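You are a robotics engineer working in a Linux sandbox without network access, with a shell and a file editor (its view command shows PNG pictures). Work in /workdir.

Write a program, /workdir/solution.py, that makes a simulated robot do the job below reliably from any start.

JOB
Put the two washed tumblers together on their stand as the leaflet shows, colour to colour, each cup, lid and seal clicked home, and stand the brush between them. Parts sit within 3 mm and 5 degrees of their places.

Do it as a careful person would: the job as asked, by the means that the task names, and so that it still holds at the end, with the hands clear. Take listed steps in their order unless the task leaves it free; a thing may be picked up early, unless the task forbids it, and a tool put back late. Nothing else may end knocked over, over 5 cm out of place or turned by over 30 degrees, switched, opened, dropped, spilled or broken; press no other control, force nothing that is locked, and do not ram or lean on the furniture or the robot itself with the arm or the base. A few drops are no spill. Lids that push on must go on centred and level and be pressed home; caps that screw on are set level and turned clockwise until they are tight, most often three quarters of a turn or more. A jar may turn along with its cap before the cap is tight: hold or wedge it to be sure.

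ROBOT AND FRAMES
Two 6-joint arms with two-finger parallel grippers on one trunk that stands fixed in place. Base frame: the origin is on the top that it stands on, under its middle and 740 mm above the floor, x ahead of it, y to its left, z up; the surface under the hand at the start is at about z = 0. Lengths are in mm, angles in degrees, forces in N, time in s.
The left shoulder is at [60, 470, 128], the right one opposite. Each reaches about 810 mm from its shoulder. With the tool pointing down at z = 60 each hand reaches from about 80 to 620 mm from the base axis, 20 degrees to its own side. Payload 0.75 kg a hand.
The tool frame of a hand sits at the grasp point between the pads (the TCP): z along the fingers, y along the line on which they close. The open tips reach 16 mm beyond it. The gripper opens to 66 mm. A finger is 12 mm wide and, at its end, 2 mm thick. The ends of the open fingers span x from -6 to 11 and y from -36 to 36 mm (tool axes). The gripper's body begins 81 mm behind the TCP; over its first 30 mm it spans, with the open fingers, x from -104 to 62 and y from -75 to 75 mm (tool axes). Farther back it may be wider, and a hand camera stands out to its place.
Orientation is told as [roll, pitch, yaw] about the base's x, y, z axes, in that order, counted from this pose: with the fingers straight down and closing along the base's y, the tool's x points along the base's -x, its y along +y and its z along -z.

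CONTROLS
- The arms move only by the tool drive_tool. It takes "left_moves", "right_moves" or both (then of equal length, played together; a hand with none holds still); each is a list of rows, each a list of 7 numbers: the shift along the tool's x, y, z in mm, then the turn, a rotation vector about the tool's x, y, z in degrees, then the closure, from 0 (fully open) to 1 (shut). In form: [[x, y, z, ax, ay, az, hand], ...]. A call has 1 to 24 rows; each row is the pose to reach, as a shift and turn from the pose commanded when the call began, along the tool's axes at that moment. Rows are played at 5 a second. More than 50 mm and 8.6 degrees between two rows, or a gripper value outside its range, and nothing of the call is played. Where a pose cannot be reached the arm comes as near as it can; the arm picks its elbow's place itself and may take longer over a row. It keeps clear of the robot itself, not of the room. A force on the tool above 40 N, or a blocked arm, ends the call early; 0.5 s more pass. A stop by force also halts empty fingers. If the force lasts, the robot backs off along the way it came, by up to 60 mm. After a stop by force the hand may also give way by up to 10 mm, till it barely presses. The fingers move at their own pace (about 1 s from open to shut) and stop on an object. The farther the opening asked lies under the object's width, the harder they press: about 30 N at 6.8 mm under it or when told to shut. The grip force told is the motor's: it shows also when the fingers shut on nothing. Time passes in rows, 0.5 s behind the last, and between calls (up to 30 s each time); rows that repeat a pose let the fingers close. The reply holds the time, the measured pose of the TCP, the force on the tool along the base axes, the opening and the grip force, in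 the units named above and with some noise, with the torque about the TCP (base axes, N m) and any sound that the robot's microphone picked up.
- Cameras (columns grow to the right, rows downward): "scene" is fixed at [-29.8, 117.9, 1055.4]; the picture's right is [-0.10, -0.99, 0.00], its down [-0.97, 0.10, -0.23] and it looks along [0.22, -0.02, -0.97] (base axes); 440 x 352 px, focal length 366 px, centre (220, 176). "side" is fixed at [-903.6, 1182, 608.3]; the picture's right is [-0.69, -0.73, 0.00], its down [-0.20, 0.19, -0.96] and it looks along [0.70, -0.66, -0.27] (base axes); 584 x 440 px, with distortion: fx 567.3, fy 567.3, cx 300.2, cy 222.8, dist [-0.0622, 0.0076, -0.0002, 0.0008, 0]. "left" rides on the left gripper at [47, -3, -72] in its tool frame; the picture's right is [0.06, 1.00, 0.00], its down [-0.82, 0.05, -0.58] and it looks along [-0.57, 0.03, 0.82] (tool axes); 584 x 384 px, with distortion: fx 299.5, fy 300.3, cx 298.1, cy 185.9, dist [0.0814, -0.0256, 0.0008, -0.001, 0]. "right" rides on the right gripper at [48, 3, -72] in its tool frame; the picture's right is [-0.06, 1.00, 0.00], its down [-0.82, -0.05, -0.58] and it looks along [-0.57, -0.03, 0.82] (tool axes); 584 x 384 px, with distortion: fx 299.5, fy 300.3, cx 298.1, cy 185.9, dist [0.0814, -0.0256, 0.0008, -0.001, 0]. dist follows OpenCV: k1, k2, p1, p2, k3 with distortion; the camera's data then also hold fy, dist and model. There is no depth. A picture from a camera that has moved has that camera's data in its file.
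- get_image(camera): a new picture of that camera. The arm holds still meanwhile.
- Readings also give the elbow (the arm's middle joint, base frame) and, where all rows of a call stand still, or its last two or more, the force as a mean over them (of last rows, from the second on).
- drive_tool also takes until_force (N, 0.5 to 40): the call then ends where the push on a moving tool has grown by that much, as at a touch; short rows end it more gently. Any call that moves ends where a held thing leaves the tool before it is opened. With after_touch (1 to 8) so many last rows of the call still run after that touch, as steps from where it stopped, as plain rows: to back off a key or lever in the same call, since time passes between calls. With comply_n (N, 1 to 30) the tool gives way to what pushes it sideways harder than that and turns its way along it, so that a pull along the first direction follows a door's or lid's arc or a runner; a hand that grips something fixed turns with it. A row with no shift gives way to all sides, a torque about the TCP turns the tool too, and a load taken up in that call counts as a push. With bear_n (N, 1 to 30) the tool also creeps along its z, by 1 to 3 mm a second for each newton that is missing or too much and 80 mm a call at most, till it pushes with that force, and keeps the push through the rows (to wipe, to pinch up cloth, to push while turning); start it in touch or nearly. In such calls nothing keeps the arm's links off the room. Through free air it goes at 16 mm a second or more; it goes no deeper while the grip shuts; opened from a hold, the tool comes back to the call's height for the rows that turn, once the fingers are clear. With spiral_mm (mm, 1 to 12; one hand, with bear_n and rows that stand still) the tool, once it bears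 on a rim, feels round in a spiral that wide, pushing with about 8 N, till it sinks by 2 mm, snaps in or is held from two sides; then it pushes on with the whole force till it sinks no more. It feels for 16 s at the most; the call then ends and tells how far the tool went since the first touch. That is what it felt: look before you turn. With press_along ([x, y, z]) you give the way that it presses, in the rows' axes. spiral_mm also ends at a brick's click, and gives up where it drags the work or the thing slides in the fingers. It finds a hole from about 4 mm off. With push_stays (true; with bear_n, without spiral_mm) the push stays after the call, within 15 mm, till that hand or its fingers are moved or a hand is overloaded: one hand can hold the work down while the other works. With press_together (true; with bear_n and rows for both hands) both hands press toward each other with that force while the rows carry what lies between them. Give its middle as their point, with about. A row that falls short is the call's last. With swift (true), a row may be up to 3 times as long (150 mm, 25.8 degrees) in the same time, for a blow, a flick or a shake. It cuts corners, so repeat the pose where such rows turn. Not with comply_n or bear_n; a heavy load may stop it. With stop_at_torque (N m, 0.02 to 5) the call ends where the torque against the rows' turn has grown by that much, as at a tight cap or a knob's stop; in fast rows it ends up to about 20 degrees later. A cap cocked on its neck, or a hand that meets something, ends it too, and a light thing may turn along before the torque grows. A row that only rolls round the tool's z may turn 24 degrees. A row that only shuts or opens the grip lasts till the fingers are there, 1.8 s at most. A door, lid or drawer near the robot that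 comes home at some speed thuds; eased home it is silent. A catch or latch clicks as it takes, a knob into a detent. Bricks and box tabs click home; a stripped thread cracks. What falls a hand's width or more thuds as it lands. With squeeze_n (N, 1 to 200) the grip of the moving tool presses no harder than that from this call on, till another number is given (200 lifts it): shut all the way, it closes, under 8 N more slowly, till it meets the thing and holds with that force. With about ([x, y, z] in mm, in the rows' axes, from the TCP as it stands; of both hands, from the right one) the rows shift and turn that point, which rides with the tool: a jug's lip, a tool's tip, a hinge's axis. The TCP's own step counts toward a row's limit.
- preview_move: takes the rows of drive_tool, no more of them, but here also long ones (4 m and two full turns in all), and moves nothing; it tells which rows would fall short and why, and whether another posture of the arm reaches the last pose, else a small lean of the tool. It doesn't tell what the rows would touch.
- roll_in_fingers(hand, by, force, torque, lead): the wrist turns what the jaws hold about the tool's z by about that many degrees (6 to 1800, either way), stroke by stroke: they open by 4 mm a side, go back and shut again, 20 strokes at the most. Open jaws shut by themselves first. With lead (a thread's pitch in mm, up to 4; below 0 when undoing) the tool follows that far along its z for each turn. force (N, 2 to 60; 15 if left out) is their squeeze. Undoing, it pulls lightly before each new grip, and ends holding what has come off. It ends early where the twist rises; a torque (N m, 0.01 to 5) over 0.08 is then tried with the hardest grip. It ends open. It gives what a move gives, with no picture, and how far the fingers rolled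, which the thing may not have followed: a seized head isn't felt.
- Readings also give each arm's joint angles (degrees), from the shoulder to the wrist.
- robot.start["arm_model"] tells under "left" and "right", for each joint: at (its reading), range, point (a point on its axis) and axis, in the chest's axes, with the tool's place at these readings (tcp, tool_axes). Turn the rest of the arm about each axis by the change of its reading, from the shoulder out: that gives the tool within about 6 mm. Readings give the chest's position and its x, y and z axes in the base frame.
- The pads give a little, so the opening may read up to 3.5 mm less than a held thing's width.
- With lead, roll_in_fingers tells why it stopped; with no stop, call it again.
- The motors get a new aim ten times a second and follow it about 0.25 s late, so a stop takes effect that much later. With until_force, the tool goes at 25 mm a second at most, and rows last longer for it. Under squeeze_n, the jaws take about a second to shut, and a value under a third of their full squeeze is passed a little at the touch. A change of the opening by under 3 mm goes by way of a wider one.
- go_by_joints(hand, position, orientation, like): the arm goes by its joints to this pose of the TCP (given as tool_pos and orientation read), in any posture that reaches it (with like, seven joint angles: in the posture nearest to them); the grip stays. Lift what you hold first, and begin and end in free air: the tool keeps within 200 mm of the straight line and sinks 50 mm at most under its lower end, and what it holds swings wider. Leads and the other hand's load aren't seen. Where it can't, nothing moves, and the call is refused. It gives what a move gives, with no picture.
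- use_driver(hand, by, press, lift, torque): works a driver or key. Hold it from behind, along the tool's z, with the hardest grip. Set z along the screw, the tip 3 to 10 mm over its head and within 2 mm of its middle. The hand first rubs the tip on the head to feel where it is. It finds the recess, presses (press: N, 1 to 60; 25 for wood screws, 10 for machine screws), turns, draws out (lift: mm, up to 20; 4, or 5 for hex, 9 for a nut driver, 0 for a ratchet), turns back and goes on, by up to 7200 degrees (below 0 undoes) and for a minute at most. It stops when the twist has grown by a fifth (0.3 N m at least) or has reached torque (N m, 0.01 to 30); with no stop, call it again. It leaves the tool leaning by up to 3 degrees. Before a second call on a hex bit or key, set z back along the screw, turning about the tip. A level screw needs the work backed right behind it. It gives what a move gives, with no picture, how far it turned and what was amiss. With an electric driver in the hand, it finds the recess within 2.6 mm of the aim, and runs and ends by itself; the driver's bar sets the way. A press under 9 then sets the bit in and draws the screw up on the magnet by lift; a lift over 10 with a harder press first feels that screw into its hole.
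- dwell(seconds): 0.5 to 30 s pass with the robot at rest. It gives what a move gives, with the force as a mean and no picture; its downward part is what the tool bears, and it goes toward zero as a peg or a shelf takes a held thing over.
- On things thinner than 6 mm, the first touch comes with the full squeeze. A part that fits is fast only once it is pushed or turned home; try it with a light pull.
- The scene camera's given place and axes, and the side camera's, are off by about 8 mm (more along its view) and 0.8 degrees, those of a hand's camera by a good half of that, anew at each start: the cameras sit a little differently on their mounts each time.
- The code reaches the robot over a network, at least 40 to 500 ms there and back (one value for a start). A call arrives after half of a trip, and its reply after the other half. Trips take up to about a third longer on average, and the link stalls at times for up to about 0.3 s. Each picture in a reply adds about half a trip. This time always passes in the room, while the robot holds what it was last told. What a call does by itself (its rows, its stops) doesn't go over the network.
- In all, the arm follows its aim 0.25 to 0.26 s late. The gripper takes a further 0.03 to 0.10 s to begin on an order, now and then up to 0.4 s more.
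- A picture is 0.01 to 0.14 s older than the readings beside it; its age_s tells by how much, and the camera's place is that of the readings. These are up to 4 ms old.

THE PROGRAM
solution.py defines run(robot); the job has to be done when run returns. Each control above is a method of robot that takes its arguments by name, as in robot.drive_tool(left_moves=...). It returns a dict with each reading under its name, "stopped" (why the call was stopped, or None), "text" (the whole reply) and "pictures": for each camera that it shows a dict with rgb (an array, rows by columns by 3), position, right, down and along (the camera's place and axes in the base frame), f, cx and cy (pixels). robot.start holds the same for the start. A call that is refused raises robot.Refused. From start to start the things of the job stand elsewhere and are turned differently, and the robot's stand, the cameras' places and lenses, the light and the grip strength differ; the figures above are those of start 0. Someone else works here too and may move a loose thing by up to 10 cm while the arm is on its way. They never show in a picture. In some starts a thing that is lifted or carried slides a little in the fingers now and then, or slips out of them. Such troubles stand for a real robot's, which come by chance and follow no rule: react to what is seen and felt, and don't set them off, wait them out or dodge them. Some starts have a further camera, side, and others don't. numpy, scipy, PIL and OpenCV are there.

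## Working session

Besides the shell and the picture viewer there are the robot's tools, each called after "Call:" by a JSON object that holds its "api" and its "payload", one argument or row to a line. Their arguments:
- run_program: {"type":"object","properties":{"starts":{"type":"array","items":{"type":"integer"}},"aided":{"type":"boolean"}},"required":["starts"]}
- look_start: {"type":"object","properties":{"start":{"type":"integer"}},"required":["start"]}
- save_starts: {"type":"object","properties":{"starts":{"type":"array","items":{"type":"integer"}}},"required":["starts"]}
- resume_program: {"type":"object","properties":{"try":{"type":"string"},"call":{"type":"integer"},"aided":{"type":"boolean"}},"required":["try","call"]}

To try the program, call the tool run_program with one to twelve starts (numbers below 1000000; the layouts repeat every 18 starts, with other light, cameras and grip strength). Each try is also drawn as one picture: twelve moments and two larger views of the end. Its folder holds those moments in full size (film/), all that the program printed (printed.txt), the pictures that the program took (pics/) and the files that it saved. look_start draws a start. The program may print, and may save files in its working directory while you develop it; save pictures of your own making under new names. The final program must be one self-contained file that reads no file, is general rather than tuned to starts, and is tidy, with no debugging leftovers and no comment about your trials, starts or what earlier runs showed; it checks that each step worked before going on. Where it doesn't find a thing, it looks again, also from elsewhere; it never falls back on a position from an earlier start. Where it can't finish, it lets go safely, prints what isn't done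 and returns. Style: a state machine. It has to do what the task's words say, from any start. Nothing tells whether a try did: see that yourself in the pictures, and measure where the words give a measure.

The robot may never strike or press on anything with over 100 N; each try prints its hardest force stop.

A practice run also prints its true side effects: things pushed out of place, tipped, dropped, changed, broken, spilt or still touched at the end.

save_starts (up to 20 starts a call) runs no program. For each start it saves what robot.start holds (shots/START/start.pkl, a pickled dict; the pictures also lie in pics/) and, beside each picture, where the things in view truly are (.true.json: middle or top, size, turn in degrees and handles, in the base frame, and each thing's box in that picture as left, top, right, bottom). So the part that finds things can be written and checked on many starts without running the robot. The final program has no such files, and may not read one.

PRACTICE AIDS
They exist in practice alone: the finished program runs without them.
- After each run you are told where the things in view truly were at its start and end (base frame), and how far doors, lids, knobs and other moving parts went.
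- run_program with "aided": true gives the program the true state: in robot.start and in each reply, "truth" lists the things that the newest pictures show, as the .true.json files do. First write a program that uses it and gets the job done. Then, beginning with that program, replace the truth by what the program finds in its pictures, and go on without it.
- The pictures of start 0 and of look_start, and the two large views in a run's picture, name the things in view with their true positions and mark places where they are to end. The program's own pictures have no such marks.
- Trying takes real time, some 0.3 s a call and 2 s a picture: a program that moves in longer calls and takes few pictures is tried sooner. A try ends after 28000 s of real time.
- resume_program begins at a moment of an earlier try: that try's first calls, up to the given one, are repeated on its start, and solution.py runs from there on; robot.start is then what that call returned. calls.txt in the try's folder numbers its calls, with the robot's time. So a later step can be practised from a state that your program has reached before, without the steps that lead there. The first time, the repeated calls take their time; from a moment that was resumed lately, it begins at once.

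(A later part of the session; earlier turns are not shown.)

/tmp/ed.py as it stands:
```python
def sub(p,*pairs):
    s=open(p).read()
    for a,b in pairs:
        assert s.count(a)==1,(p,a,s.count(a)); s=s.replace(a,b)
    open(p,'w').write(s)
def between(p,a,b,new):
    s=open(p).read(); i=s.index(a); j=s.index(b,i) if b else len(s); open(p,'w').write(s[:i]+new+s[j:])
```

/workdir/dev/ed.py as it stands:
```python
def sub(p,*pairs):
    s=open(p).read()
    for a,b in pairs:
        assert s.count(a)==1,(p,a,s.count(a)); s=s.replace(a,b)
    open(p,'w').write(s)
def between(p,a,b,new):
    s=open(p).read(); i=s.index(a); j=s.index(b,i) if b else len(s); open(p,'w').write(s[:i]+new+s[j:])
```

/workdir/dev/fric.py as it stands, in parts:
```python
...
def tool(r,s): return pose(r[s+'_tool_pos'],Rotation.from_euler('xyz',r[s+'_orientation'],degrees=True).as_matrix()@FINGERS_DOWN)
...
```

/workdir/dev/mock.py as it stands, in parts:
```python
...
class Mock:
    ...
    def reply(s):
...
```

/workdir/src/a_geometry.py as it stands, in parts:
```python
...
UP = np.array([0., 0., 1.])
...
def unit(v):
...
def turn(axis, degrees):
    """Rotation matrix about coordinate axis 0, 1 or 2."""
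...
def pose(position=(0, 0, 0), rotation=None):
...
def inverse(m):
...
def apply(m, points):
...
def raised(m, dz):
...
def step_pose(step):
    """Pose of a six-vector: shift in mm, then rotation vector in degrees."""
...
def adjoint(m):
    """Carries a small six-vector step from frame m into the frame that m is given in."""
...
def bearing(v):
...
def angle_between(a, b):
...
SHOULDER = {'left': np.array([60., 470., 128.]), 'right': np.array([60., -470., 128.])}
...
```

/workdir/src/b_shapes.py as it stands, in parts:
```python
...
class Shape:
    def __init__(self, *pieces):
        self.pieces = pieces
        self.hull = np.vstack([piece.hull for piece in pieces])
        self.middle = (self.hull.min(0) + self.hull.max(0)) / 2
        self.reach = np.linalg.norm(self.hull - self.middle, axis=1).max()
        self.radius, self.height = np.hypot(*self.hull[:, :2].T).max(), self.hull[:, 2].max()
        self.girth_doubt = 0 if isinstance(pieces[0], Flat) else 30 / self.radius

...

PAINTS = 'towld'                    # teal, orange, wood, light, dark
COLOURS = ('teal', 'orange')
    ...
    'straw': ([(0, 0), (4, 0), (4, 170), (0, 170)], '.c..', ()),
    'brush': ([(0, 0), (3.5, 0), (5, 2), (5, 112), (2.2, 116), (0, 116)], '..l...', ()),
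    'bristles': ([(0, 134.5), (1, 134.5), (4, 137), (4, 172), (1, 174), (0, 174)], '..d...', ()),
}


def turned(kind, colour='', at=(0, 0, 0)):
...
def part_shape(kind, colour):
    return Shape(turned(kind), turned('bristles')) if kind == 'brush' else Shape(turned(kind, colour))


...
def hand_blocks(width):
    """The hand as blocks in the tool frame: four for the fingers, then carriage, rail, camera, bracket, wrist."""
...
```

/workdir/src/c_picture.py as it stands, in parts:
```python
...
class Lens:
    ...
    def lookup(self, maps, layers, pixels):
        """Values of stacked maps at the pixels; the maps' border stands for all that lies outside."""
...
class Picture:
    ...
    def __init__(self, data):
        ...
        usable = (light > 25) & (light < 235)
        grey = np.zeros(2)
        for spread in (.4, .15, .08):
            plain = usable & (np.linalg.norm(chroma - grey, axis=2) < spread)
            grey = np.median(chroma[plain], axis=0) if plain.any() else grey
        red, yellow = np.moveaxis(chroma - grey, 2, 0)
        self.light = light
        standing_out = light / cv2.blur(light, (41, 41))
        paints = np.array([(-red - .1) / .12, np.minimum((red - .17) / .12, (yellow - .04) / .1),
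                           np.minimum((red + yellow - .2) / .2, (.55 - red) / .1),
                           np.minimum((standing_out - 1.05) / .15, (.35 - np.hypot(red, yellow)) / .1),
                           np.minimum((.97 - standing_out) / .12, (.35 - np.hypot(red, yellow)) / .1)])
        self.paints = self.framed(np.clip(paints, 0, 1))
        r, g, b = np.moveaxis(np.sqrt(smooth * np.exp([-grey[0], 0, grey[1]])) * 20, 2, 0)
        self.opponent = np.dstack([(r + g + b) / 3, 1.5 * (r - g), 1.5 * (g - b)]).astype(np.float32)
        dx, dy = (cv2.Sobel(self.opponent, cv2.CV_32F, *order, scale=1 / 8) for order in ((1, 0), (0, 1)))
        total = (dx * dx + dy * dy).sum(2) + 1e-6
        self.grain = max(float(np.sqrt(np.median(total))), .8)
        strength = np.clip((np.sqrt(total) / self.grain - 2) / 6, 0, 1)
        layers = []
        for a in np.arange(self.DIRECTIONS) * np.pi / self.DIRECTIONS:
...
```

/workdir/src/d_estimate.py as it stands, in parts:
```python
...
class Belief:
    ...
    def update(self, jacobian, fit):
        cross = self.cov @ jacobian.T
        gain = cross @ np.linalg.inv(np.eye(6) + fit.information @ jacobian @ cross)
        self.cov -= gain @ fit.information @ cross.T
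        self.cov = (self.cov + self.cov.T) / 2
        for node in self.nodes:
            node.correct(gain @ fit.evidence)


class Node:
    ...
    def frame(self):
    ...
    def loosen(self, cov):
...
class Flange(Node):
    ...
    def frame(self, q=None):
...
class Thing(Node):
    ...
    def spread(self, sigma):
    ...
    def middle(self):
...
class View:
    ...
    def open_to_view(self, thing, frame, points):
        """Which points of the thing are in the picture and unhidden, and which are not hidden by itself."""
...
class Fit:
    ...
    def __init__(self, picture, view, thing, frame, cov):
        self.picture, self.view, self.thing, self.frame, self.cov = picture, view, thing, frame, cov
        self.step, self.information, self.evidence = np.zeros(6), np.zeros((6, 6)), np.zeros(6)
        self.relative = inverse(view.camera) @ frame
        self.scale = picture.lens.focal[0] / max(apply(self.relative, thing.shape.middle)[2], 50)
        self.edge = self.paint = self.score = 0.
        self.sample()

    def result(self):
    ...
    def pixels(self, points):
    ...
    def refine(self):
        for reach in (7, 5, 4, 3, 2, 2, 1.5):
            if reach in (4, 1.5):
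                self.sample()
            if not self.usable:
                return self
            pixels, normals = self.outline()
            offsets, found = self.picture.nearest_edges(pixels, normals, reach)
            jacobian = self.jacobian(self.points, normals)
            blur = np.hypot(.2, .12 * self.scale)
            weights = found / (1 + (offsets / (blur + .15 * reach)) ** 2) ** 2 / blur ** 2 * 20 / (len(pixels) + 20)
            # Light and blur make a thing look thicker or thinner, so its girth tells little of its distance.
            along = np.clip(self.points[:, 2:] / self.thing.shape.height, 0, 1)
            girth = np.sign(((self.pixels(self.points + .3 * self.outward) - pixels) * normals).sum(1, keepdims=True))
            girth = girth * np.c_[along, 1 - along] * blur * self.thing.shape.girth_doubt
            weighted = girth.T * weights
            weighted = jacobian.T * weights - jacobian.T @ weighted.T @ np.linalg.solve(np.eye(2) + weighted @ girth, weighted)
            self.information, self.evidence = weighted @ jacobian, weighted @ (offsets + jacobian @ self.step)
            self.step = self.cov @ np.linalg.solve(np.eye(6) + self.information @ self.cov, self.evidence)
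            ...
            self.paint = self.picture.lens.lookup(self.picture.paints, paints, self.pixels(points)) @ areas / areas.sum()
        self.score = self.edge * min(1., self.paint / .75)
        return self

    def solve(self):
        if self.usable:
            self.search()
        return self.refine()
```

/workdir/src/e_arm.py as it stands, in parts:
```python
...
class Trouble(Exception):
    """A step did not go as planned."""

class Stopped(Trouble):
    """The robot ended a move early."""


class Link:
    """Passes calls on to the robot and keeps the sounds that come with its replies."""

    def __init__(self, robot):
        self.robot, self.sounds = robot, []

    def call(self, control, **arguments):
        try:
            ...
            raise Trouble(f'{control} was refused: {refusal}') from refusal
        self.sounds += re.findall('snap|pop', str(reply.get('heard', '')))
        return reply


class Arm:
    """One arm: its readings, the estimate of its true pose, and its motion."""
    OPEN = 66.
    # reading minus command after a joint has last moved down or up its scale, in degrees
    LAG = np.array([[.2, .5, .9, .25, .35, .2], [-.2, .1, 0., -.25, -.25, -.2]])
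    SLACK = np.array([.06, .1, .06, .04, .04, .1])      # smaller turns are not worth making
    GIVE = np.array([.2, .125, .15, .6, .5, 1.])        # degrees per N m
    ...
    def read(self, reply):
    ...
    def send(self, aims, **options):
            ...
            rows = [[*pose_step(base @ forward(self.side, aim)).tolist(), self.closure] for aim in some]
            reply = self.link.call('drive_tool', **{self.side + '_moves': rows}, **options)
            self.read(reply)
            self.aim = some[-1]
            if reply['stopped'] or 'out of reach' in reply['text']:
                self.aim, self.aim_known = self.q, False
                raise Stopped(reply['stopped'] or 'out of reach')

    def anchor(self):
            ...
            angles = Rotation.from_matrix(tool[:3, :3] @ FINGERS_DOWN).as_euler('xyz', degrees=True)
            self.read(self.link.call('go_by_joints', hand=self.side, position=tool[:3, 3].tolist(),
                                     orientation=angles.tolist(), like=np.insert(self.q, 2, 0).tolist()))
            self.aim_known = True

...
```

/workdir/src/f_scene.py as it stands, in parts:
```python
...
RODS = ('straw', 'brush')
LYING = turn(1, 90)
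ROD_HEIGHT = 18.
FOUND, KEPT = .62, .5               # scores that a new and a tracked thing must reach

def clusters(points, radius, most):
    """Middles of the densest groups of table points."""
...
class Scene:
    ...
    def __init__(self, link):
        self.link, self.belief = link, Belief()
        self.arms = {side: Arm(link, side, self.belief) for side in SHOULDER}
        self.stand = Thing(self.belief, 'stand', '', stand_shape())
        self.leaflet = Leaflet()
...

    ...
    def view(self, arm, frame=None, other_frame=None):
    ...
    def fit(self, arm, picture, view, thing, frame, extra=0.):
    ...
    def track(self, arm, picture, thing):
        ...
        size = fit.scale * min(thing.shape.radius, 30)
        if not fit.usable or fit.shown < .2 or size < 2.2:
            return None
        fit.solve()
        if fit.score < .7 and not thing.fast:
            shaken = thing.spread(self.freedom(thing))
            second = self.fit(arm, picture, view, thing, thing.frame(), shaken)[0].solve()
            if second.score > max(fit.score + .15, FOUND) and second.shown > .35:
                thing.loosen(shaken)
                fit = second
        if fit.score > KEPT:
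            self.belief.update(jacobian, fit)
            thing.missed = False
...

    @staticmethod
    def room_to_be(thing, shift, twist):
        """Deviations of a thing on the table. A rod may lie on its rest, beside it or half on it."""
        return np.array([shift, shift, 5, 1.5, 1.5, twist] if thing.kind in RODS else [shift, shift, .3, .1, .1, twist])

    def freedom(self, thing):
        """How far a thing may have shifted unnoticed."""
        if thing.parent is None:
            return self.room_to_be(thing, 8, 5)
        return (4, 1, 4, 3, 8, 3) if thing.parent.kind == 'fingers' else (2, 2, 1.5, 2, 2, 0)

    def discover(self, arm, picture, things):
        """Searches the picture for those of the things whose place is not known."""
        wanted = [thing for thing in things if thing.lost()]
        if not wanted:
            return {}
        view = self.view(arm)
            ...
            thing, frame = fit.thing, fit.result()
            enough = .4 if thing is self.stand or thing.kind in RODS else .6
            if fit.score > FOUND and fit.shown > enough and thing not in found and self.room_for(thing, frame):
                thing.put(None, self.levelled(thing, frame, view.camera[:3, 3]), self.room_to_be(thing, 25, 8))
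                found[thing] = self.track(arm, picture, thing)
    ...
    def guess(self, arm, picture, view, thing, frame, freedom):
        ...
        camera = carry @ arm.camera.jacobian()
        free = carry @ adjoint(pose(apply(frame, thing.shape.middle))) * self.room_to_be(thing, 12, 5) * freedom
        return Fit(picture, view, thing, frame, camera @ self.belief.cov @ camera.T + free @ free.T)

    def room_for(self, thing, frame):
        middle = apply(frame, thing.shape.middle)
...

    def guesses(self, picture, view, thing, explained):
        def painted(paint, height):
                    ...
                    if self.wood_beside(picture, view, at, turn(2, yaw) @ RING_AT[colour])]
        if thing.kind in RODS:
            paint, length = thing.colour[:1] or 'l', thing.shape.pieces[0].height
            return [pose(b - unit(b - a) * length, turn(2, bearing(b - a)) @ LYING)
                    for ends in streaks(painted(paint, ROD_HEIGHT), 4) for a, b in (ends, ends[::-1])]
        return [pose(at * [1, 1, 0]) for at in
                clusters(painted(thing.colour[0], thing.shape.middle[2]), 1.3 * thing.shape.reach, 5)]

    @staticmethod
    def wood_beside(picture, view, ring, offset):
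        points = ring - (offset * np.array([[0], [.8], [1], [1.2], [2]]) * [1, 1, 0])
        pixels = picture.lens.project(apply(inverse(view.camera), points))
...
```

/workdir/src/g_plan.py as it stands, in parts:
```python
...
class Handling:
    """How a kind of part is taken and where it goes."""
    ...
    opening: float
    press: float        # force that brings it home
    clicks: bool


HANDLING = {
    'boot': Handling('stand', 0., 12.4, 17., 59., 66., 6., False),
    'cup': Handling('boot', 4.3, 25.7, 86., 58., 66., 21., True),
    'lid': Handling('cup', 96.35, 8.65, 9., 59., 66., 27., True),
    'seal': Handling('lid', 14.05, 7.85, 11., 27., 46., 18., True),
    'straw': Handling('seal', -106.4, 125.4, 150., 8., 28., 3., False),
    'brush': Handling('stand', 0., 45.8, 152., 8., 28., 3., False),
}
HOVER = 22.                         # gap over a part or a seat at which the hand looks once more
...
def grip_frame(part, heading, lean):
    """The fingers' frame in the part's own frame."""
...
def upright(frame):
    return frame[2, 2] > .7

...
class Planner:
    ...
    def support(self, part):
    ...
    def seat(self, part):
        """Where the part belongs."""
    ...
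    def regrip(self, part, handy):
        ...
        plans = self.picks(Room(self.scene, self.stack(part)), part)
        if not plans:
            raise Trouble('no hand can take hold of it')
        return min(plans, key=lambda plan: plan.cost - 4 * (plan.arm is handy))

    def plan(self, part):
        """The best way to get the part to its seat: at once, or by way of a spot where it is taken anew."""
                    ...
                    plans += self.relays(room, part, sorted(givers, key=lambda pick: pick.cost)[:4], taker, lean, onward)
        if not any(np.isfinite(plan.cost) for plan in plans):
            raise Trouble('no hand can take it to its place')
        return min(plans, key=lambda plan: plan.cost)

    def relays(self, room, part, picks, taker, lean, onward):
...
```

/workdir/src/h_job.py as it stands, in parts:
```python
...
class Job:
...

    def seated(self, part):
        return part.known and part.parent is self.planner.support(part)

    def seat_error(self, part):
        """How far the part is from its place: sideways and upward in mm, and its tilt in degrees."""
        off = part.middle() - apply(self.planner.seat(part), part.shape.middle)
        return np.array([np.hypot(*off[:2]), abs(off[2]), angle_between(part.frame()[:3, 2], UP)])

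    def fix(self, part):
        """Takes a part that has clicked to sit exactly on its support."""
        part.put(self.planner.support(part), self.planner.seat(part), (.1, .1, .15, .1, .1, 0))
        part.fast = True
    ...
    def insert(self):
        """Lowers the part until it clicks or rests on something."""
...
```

```bash
cd /workdir; cp -r src /tmp/src_v2; python3 - <<'E'
exec(open('dev/ed.py').read())
sub('src/b_shapes.py',
("""    def __init__(self, *pieces):
        self.pieces = pieces
""","""    \"\"\"Pieces in one frame. A rod also has ends, each a paint, the height where it stops and the way on.\"\"\"

    def __init__(self, *pieces, ends=()):
        self.pieces, self.ends = pieces, ends
"""),
("PAINTS = 'towld'                    # teal, orange, wood, light, dark","PAINTS = 'townld'                   # teal, orange, wood, neutral, lighter or darker than all round"),
("(0, 116)], '..l...', ())","(0, 116)], '..n...', ())"),
("(0, 174)], '..d...', ()),\n}\n","(0, 174)], '..n...', ()),\n}\nRESTS = {'boot': (0, 90, 180), 'cup': (0, 87, 180), 'lid': (0, 180), 'seal': (0, 51, 90, 180)}      # stable tilts\n"),
("""    return Shape(turned(kind), turned('bristles')) if kind == 'brush' else Shape(turned(kind, colour))
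""","""    if kind == 'brush':
        return Shape(turned(kind), turned('bristles'), ends=[('d', 134.5, -1), ('d', 174, 1)])
    return Shape(turned(kind, colour), ends=[(colour[0], 0, -1), (colour[0], 170, 1)] if kind == 'straw' else ())
"""))
sub('src/c_picture.py',
("""        paints = np.array([(-red - .1) / .12, np.minimum((red - .17) / .12, (yellow - .04) / .1),
                           np.minimum((red + yellow - .2) / .2, (.55 - red) / .1),
                           np.minimum((standing_out - 1.05) / .15, (.35 - np.hypot(red, yellow)) / .1),
                           np.minimum((.97 - standing_out) / .12, (.35 - np.hypot(red, yellow)) / .1)])
""","""        neutral = (.35 - np.hypot(red, yellow)) / .1
        paints = np.array([(-red - .1) / .12, np.minimum((red - .17) / .12, (yellow - .04) / .1),
                           np.minimum((red + yellow - .2) / .2, (.55 - red) / .1), neutral,
                           np.minimum((standing_out - 1.05) / .15, neutral),
                           np.minimum((.97 - standing_out) / .12, neutral)])
"""))
sub('src/d_estimate.py',
("np.eye(6) + fit.information @ jacobian @ cross)","np.eye(6) + fit.information @ (jacobian @ cross + fit.noise))"),
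("""        self.picture, self.view, self.thing, self.frame, self.cov = picture, view, thing, frame, cov
""","""        self.picture, self.view, self.thing, self.frame = picture, view, thing, frame
"""),
("""        self.edge = self.paint = self.score = 0.
""","""        error = adjoint(pose(thing.shape.middle)) * np.repeat([.15 + .35 / self.scale, .15], 3)
        self.noise = error @ error.T            # what a picture is off by, however well it is fitted
        self.cov = cov + self.noise
        self.edge = self.paint = self.score = 0.
"""),
("""    def solve(self):
        if self.usable:
""","""    def ends(self):
        \"\"\"For each end of a rod that shows, how clearly the paint stops there.\"\"\"
        eye = inverse(self.relative @ step_pose(self.step))[:3, 3]
        for paint, height, way in self.thing.shape.ends:
            points = np.outer(height + way * np.array([-13, -10, -7, 6, 9, 12]), UP)
            if self.view.open_to_view(self.thing, self.result(), points + 9 * unit(eye - points))[0].all():
                share = self.picture.lens.lookup(self.picture.paints, PAINTS.index(paint), self.pixels(points))
                yield share[:3].mean() - share[3:].mean()

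    def solve(self):
        if self.usable:
"""),
("""        self.score = self.edge * min(1., self.paint / .75)
""","""        astray = self.thing.parent is None and min(self.ends(), default=1) < .2
        self.score = 0. if astray else self.edge * min(1., self.paint / .75)
"""))
sub('src/f_scene.py',
("""LYING = turn(1, 90)
ROD_HEIGHT = 18.
""","""ROD_HEIGHT = 15.                    # about how high a rod lies, on its rest or beside it
"""),
("if not fit.usable or fit.shown < .2 or size < 2.2:","if not fit.usable or fit.shown < .12 or size < 2.2:"),
("return np.array([shift, shift, 5, 1.5, 1.5, twist] if","return np.array([shift, shift, 6, 2, 2, twist] if"),
("else (2, 2, 1.5, 2, 2, 0)","else (4, 4, 1.5, 2, 2, 0)"),
("""            enough = .4 if thing is self.stand or thing.kind in RODS else .6
            if fit.score > FOUND and fit.shown > enough and thing not in found and self.room_for(thing, frame):
""","""            if thing not in found and self.convincing(fit) and self.room_for(thing, frame):
"""),
("self.room_to_be(thing, 12, 5) * freedom","self.room_to_be(thing, 12, 6) * freedom"),
("""    def room_for(self, thing, frame):""","""    def convincing(self, fit):
        \"\"\"Enough of a new thing has to show, and of a rod an end, which alone tells where along its line it is.\"\"\"
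        if fit.thing.kind in RODS:
            return fit.score > FOUND and fit.shown > .4 and max(fit.ends(), default=0) > .5
        return fit.score > FOUND and fit.shown > (.4 if fit.thing is self.stand else .6)

    def room_for(self, thing, frame):"""))
between('src/f_scene.py',"    @staticmethod\n    def levelled","    def guesses",'''    @staticmethod
    def resting(thing, at, yaw, tilt):
        """The pose of a thing that rests on the table with its middle over a point."""
        rotation = turn(2, yaw) @ turn(1, tilt)
        height = ROD_HEIGHT if thing.kind in RODS else -((thing.shape.hull - thing.shape.middle) @ rotation[2]).min()
        return pose(np.r_[at[:2], thing.shape.middle[2] if tilt == 0 else height] - rotation @ thing.shape.middle, rotation)

    def levelled(self, thing, frame, eye):
        """The resting pose that looks most like this one from the eye."""
        tilt = min(RESTS[thing.kind], key=lambda tilt: abs(tilt - angle_between(frame[:3, 2], UP)))
        yaw = bearing(frame[:3, 2 if tilt % 180 else 0])
        sight = apply(frame, thing.shape.middle) - eye
        height = apply(self.resting(thing, eye, yaw, tilt), thing.shape.middle)[2]
        return self.resting(thing, eye + sight * (height - eye[2]) / sight[2], yaw, tilt)

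''')
between('src/f_scene.py',"        if thing.kind in RODS:\n            paint, length","    @staticmethod\n    def wood_beside",'''        if thing.kind in RODS:
            paint, beyond = thing.colour[:1] or 'l', thing.shape.pieces[0].height - thing.shape.middle[2]
            return [self.resting(thing, b - unit(b - a) * beyond, bearing(b - a), 90)
                    for ends in streaks(painted(paint, ROD_HEIGHT), 4) for a, b in (ends, ends[::-1])]
        return [self.resting(thing, at, yaw, tilt) for tilt in (RESTS[thing.kind] if thing.known else (0,))
                for at in clusters(painted(thing.colour[0], thing.shape.radius if tilt % 180 else thing.shape.middle[2]),
                                   1.3 * thing.shape.reach, 5)
                for yaw in range(0, 360, 24 if tilt % 180 else 360)]

''')
sub('src/b_shapes.py',("RESTS = {'boot': (0, 90, 180), 'cup': (0, 87, 180), 'lid': (0, 180), 'seal': (0, 51, 90, 180)}      # stable tilts\n",
"RESTS = {'stand': (0,), 'boot': (0, 90, 180), 'cup': (0, 87, 180), 'lid': (0, 180), 'seal': (0, 51, 90, 180),\n         'straw': (90,), 'brush': (90,)}        # the tilts at which a thing can rest on the table\n"))
E
grep -n LYING src/*.py
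python3 dev/replay.py "021_start6:13:teal boot" "021_start3:70:brush" "021_start3:71:brush" "021_start1:79:brush" "021_start1:80:brush" "021_start3:69:brush"
```

```text
src/g_plan.py:129:        lying = pose(part.middle() - along * part.shape.height / 2, turn(2, bearing(along)) @ LYING)
13 left teal boot step [ 0.9   0.45 -0.87  0.22 -0.14  0.05] sd [0.69 0.7  0.74 0.36 0.35 1.14] e/p/s 0.52 1.00 0.59 scale 1.09
13 left teal boot step [ 1.44  3.48  0.03  0.86 -0.37 -0.01] sd [2.73 4.57 4.07 7.26 4.53 3.21] e/p/s 0.73 1.00 0.58 scale 1.09
70 left brush step [ 1.07  1.61 -2.01  0.73  0.38  0.02] sd [6.29 3.29 2.34 1.14 2.14 1.15] e/p/s 0.88 1.00 0.71 scale 1.44
71 right brush step [ 2.04  1.95 -1.36  0.54  0.41 -0.02] sd [7.61 3.45 2.61 1.23 2.6  1.24] e/p/s 0.70 1.00 0.13 scale 4.33
79 right brush step [ 7.62 -0.88 -1.98 -0.55 -1.56  0.06] sd [6.24 3.16 2.14 1.13 2.13 1.13] e/p/s 0.59 1.00 0.20 scale 3.30
79 right brush step [ 6.79 -1.77 -2.46 -0.97 -0.67  0.25] sd [23.28  8.92  4.55  3.21  8.28  3.21] e/p/s 0.68 0.95 0.20 scale 3.30
80 left brush step [-3.84  2.52  0.97  0.22  0.43  0.  ] sd [3.32 1.19 1.03 0.38 1.47 1.15] e/p/s 0.72 1.00 0.70 scale 1.49
69 right brush step [-0.84  0.76 -0.65  0.2  -0.09 -0.01] sd [6.21 3.14 2.13 1.13 2.13 1.13] e/p/s 0.57 1.00 0.12 scale 4.33
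69 right brush step [ 1.38 -4.53 -1.26 -2.04  0.83 -0.12] sd [23.19  8.88  4.54  3.21  8.28  3.21] e/p/s 0.62 1.00 0.15 scale 4.33
```

View /tmp/m.png

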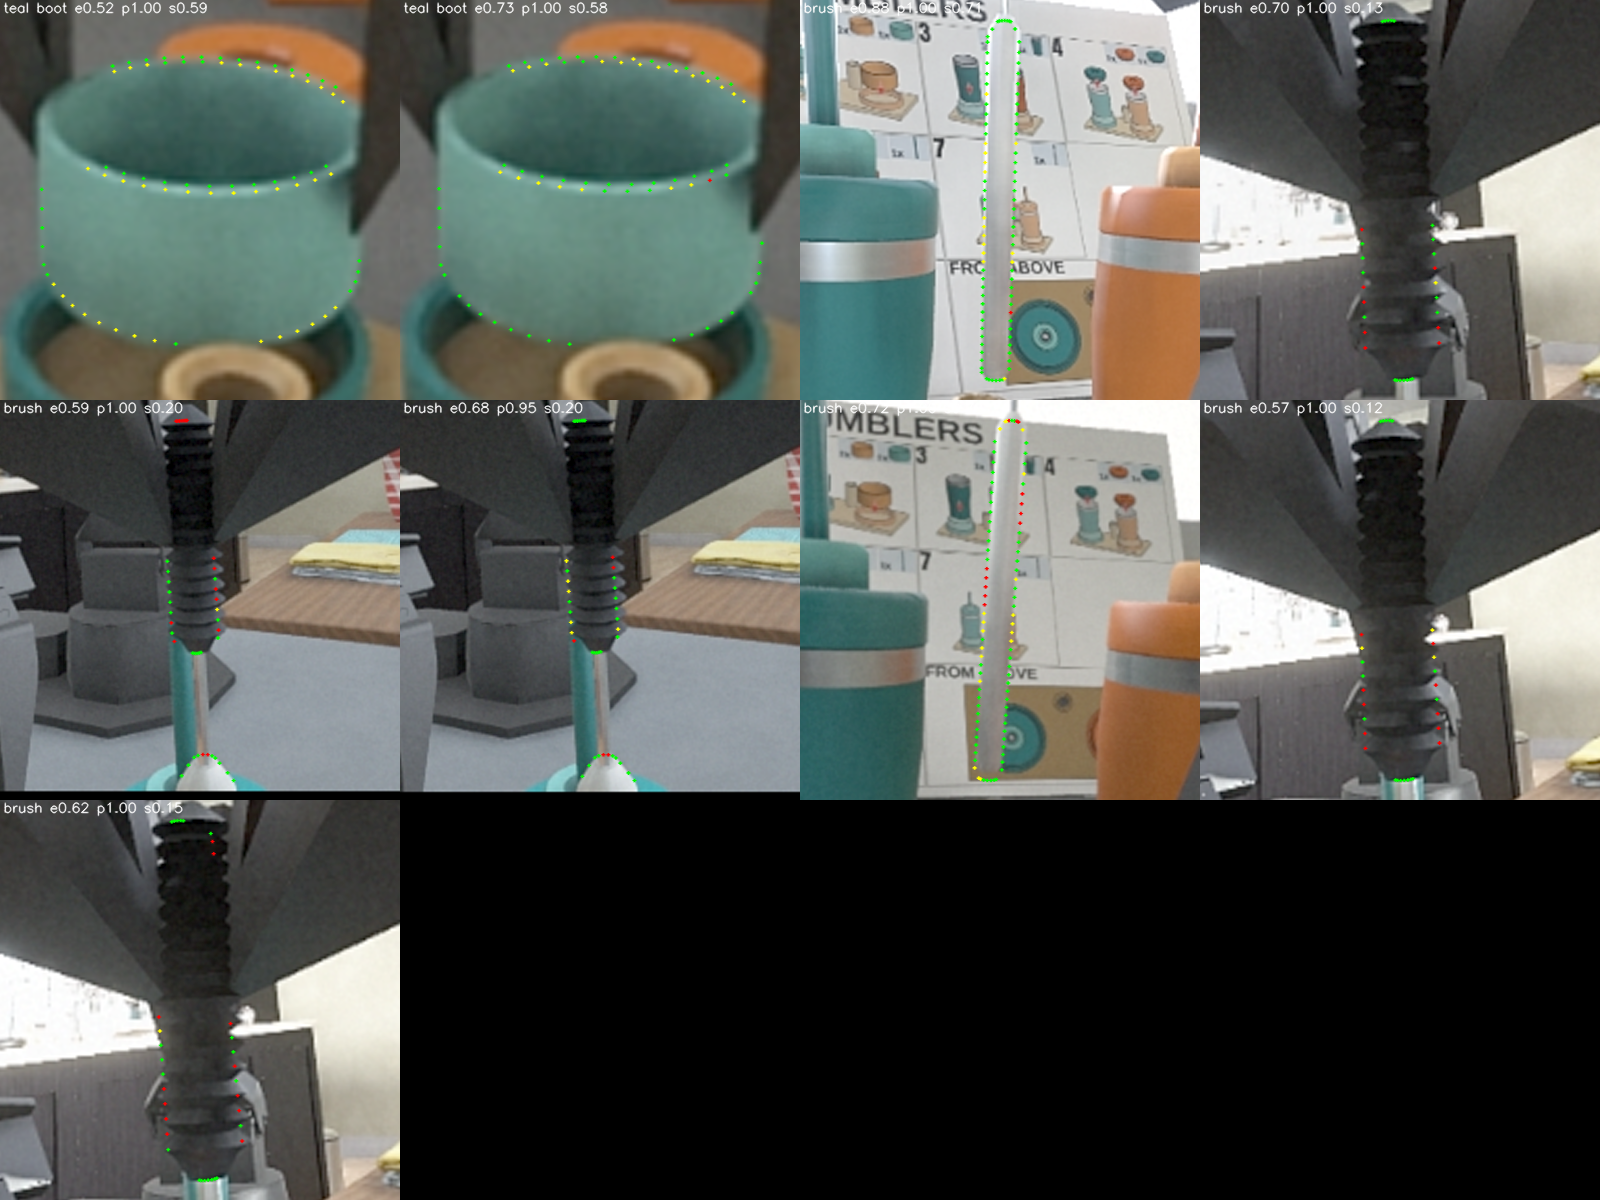

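```bash
cd /workdir; python3 - <<'E'
exec(open('dev/ed.py').read())
sub('src/f_scene.py',
("fit.shown < .12 or","fit.shown < .2 or"),
("""        if fit.score < .7 and not thing.fast:
            shaken = thing.spread(self.freedom(thing))
            second = self.fit(arm, picture, view, thing, thing.frame(), shaken)[0].solve()
            if second.score > max(fit.score + .15, FOUND) and second.shown > .35:
                thing.loosen(shaken)
                fit = second
""","""        if fit.score < .7 and not thing.fast:
            shaken = thing.spread(self.freedom(thing))
            second = self.fit(arm, picture, view, thing, thing.frame(), shaken)[0].solve()
            if second.score > max(fit.score + .15, FOUND) and second.shown > .35:
                if np.linalg.norm(second.pixels(second.points) - fit.pixels(second.points), axis=1).mean() > 1.8:
                    thing.loosen(shaken)
                fit = second
"""),
("""        self.arms = {side: Arm(link, side, self.belief) for side in SHOULDER}
""","""        self.arms = link.arms = {side: Arm(link, side, self.belief) for side in SHOULDER}
"""))
sub('src/e_arm.py',
('''    """Passes calls on to the robot and keeps the sounds that come with its replies."""

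    def __init__(self, robot):
        self.robot, self.sounds = robot, []
''','''    """Passes calls on to the robot, hands the readings to the arms and keeps the sounds that were heard."""

    def __init__(self, robot):
        self.robot, self.arms, self.sounds = robot, {}, []
'''),
("""        self.sounds += re.findall('snap|pop', str(reply.get('heard', '')))
        return reply
""","""        self.sounds += re.findall('snap|pop', str(reply.get('heard', '')))
        if control != 'get_image':
            stopped = reply['stopped'] or 'out of reach' in reply['text']
            for arm in self.arms.values():
                arm.read(reply)
                arm.aim_known &= not stopped
            if stopped:
                raise Trouble(reply['stopped'] or 'out of reach')
        return reply
"""),
('''

class Stopped(Trouble):
    """The robot ended a move early."""
''',''),
("""            reply = self.link.call('drive_tool', **{self.side + '_moves': rows}, **options)
            self.read(reply)
            self.aim = some[-1]
            if reply['stopped'] or 'out of reach' in reply['text']:
                self.aim, self.aim_known = self.q, False
                raise Stopped(reply['stopped'] or 'out of reach')
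""","""            self.link.call('drive_tool', **{self.side + '_moves': rows}, **options)
            self.aim = some[-1]
"""),
("""            self.read(self.link.call('go_by_joints', hand=self.side, position=tool[:3, 3].tolist(),
                                     orientation=angles.tolist(), like=np.insert(self.q, 2, 0).tolist()))
""","""            self.link.call('go_by_joints', hand=self.side, position=tool[:3, 3].tolist(),
                           orientation=angles.tolist(), like=np.insert(self.q, 2, 0).tolist())
"""))
sub('src/g_plan.py',
("""    press: float        # force that brings it home
    clicks: bool
""","""    play: float         # how far it may sit off its place
    press: float = 0.   # force that makes it click, if it clicks
"""),
("""    'boot': Handling('stand', 0., 12.4, 17., 59., 66., 6., False),
    'cup': Handling('boot', 4.3, 25.7, 86., 58., 66., 21., True),
    'lid': Handling('cup', 96.35, 8.65, 9., 59., 66., 27., True),
    'seal': Handling('lid', 14.05, 7.85, 11., 27., 46., 18., True),
    'straw': Handling('seal', -106.4, 125.4, 150., 8., 28., 3., False),
    'brush': Handling('stand', 0., 45.8, 152., 8., 28., 3., False),
""","""    'boot': Handling('stand', 0., 12.4, 17., 59., 66., .55),
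    'cup': Handling('boot', 4.3, 25.7, 84., 58., 66., .6, 21.),
    'lid': Handling('cup', 96.35, 8.65, 9., 59., 66., .9, 27.),
    'seal': Handling('lid', 14.05, 7.85, 11., 27., 46., .6, 18.),
    'straw': Handling('seal', -106.4, 125.4, 150., 8., 28., 1.),
    'brush': Handling('stand', 0., 45.8, 152., 8., 28., 1.),
"""),
("""    @staticmethod
    def pick_frame(part, heading, lean, end_over):
        frame = part.frame()
        if upright(frame):
            return pose(frame[:3, 3]) @ grip_frame(part, heading, lean)
        along = frame[:3, 2] * (-1 if end_over else 1)
        lying = pose(part.middle() - along * part.shape.height / 2, turn(2, bearing(along)) @ LYING)
        hand = lying @ grip_frame(part, heading, lean)
        return raised(hand, max(0, 1.5 - apply(hand, hand_blocks(0)[0][:4])[:, 2].min()))
""","""    def seated(self, part):
        return part.known and part.parent is self.support(part)

    def pick_frame(self, part, heading, lean, end_over):
        \"\"\"The fingers' frame on the part. The heading of a lying part counts from straight down.\"\"\"
        frame = self.seat(part) if self.seated(part) else part.frame()
        axis = frame[:3, 2] * (-1 if end_over else 1)
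        rotation = turn(2, bearing(axis)) @ turn(1, angle_between(axis, UP)) @ turn(2, -bearing(axis) * upright(frame))
        hand = pose(apply(frame, part.shape.middle), rotation) @ pose(-part.shape.middle) @ grip_frame(part, heading, lean)
        return raised(hand, max(0, 1.5 - apply(hand, hand_blocks(0)[0][:4])[:, 2].min()))
"""),
("""        if not plans:
            raise Trouble('no hand can take hold of it')
        return min(plans, key=lambda plan: plan.cost - 4 * (plan.arm is handy))
""","""        return min(plans, key=lambda plan: plan.cost - 4 * (plan.arm is handy), default=None)
"""),
("""        if not any(np.isfinite(plan.cost) for plan in plans):
            raise Trouble('no hand can take it to its place')
        return min(plans, key=lambda plan: plan.cost)
""","""        return min((plan for plan in plans if np.isfinite(plan.cost)), key=lambda plan: plan.cost, default=None)
"""),
("return frame[2, 2] > .7","return frame[2, 2] > .8"))
E
grep -n "clicks\|\.press\|seated\|seat_error" src/*.py dev/instr.py dev/mock.py | cut -c1-140; cat dev/mock.py
```

```text
src/g_plan.py:15:    press: float = 0.   # force that makes it click, if it clicks
src/g_plan.py:123:    def seated(self, part):
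src/g_plan.py:128:        frame = self.seat(part) if self.seated(part) else part.frame()
src/h_job.py:105:    def seated(self, part):
src/h_job.py:108:    def seat_error(self, part):
src/h_job.py:127:            if part in self.home and HANDLING[part.kind].clicks and self.part.colour in (part.colour, ''):
src/h_job.py:187:        self.plan = self.planner.regrip(part, self.arm) if self.seated(part) else self.planner.plan(part)
src/h_job.py:199:        if part not in self.scene.look(arm) and not self.seated(part):
src/h_job.py:212:        return self.tighten if self.seated(part) and self.handling.clicks else self.lift
src/h_job.py:217:        clicked = self.listen() or self.bear(self.handling.press)
src/h_job.py:231:        rise = HOVER + 12 + self.seated(part) * self.handling.entry
src/h_job.py:234:        self.origin = None if self.seated(part) else (frame, arm.frame()[:3, :3])
src/h_job.py:277:        """Lowers the part until it clicks or rests on something."""
src/h_job.py:279:        clicks = self.handling.clicks and self.plan.spot is None
src/h_job.py:291:                clicked = self.bear(self.handling.press if clicks and self.height() < deep_enough else 6)
src/h_job.py:295:        if self.plan.spot is None and (clicked or not clicks):
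src/h_job.py:306:        elif part in self.home and self.handling.clicks:
src/h_job.py:326:        if self.plan.spot is None and (self.seat_error(part) > (3, 3.5, 4.5)).any():
src/h_job.py:379:        amiss = {part for part in self.home if part.missed and part not in seen or (self.seat_error(part) > (3, 3.5, 4.5)).
dev/instr.py:92:            if name=='choose' and s.part and s.seated(s.part): ex=f'err {s.seat_error(s.part)}'
dev/mock.py:16:                    if j.handling.clicks and j.plan.spot is None and s.state=='insert': o['heard']='snap, pop' if j.part.kind
"""kinematic mock robot with perfect perception: tests planning on the 18 layouts"""
exec(open('/workdir/dev/load.py').read())
class Refused(Exception): pass
class Mock:
    Refused=Refused
    def __init__(s,start):
        s.start=start; s.cmd={h:forward(h,np.delete(start[h+'_joint angles'],2)) for h in SHOULDER}; s.w={h:66. for h in SHOULDER}; s.t=0; s.snd=''; s.calls=0; s.pics=0
    def reply(s):
        o=dict(stopped=None,text='',clock=s.t,heard=s.snd); s.snd=''; s.calls+=1
        for h,T in s.cmd.items():
            j=getattr(s,'job',None)
            if j and j.arm and j.arm.side==h and j.arm.held and s.state in('insert','release'):
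                z=(T@j.part.local)[2,3]-j.destination()[0][2,3]
                if z<0:
                    T=raised(T,-z)
                    if j.handling.clicks and j.plan.spot is None and s.state=='insert': o['heard']='snap, pop' if j.part.kind=='lid' else 'snap'
            if j and s.state=='tighten': o['heard']='snap'
            q=backward(h,T); assert q is not None,'unreachable'
            o.update({h+'_tool_pos':T[:3,3].tolist(),h+'_orientation':Rotation.from_matrix(T[:3,:3]@FINGERS_DOWN).as_euler('xyz',degrees=True).tolist(),h+'_joint angles':np.insert(q,2,0).tolist(),h+'_grip_width':s.w[h],h+'_contact_force':[0,0,0]})
        return o
    def drive_tool(s,left_moves=None,right_moves=None,**k):
        for h,rows in(('left',left_moves),('right',right_moves)):
            if rows:
                P=[np.eye(4)]+[step_pose(np.array(r[:6])) for r in rows]
                for a,b in zip(P,P[1:]):
                    d=pose_step(inverse(a)@b); assert np.linalg.norm(d[:3])<=50 and np.linalg.norm(d[3:])<=8.6,d
                s.cmd[h]=s.cmd[h]@P[-1]; s.w[h]=66*(1-rows[-1][6]); s.t+=.2*len(rows)+.7
                if rows[-1][6]==1: s.w[h]=s.job.handling.width-1
        return s.reply()
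    def go_by_joints(s,hand,position,orientation,like=None):
        s.cmd[hand]=pose(position,Rotation.from_euler('xyz',orientation,degrees=True).as_matrix()@FINGERS_DOWN); s.t+=1; return s.reply()
def setup(i,jit=0):
    s=pickle.load(open(f'/workdir/shots/{i}/start.pkl','rb')); T={t['name']:t for t in json.load(open(f'/workdir/shots/{i}/pics/000_right.true.json'))['things']}
    m=Mock(s); job=m.job=Job(m); sc=job.scene
    for t in sc.things:
        d=T[TRUTH[t.name]]; c=np.array(d['centre'])
        if t.kind in RODS: R=turn(2,d['yaw']+90)@LYING; f=pose(c-R@t.shape.middle,R)
        else: f=pose(c*[1,1,0],turn(2,d['yaw']))
        t.put(None,f,[0]*6)
    d=T['leaflet']; R=turn(2,d['yaw']+90); sc.leaflet.frame=pose(np.array(d['centre'])*[1,1,0]-R@[96,0,0],R)
    def look(arm,data=None,surveying=False):
        m.pics+=1; arm.flange.moved_to(arm.q); return {t:True for t in sc.present()}
    sc.look=look; m.state=''
    for name in 'choose insert release check tighten withdraw'.split():
        def w(f=getattr(job,name),name=name):
            m.state=name; return f()
        setattr(job,name,w)
    return m,job
if __name__=='__main__':
    Arm.lag=lambda s,q:np.zeros((2,6)); Arm.GIVE=Arm.GIVE*0
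    for i in map(int,sys.argv[1:]):
        m,job=setup(i); t0=time.time(); out=[]; old=job.planner.plan; ow=job.planner.watch_post
        def plan(part):
            p=old(part); out.append(f'{part.colour[:1]}{part.kind[:2]}:{p.arm.side[0].upper()}{p.lean}({p.cost:.0f})'+('>' if p.spot is not None else '')); return p
        og=job.planner.regrip
        def regrip(part,h):
            p=og(part,h); out.append(f'[{p.arm.side[0].upper()}{p.lean}]'); return p
        job.planner.regrip=regrip
        def wp(*a):
            q=ow(*a)
            if q is None: out.append('NOPOST')
            return q
        job.planner.plan=plan; job.planner.watch_post=wp; job.run(); print(i,' '.join(out),f'| sim {m.t:.0f}s calls {m.calls} pics {m.pics} cpu {time.time()-t0:.0f}',flush=True)
```

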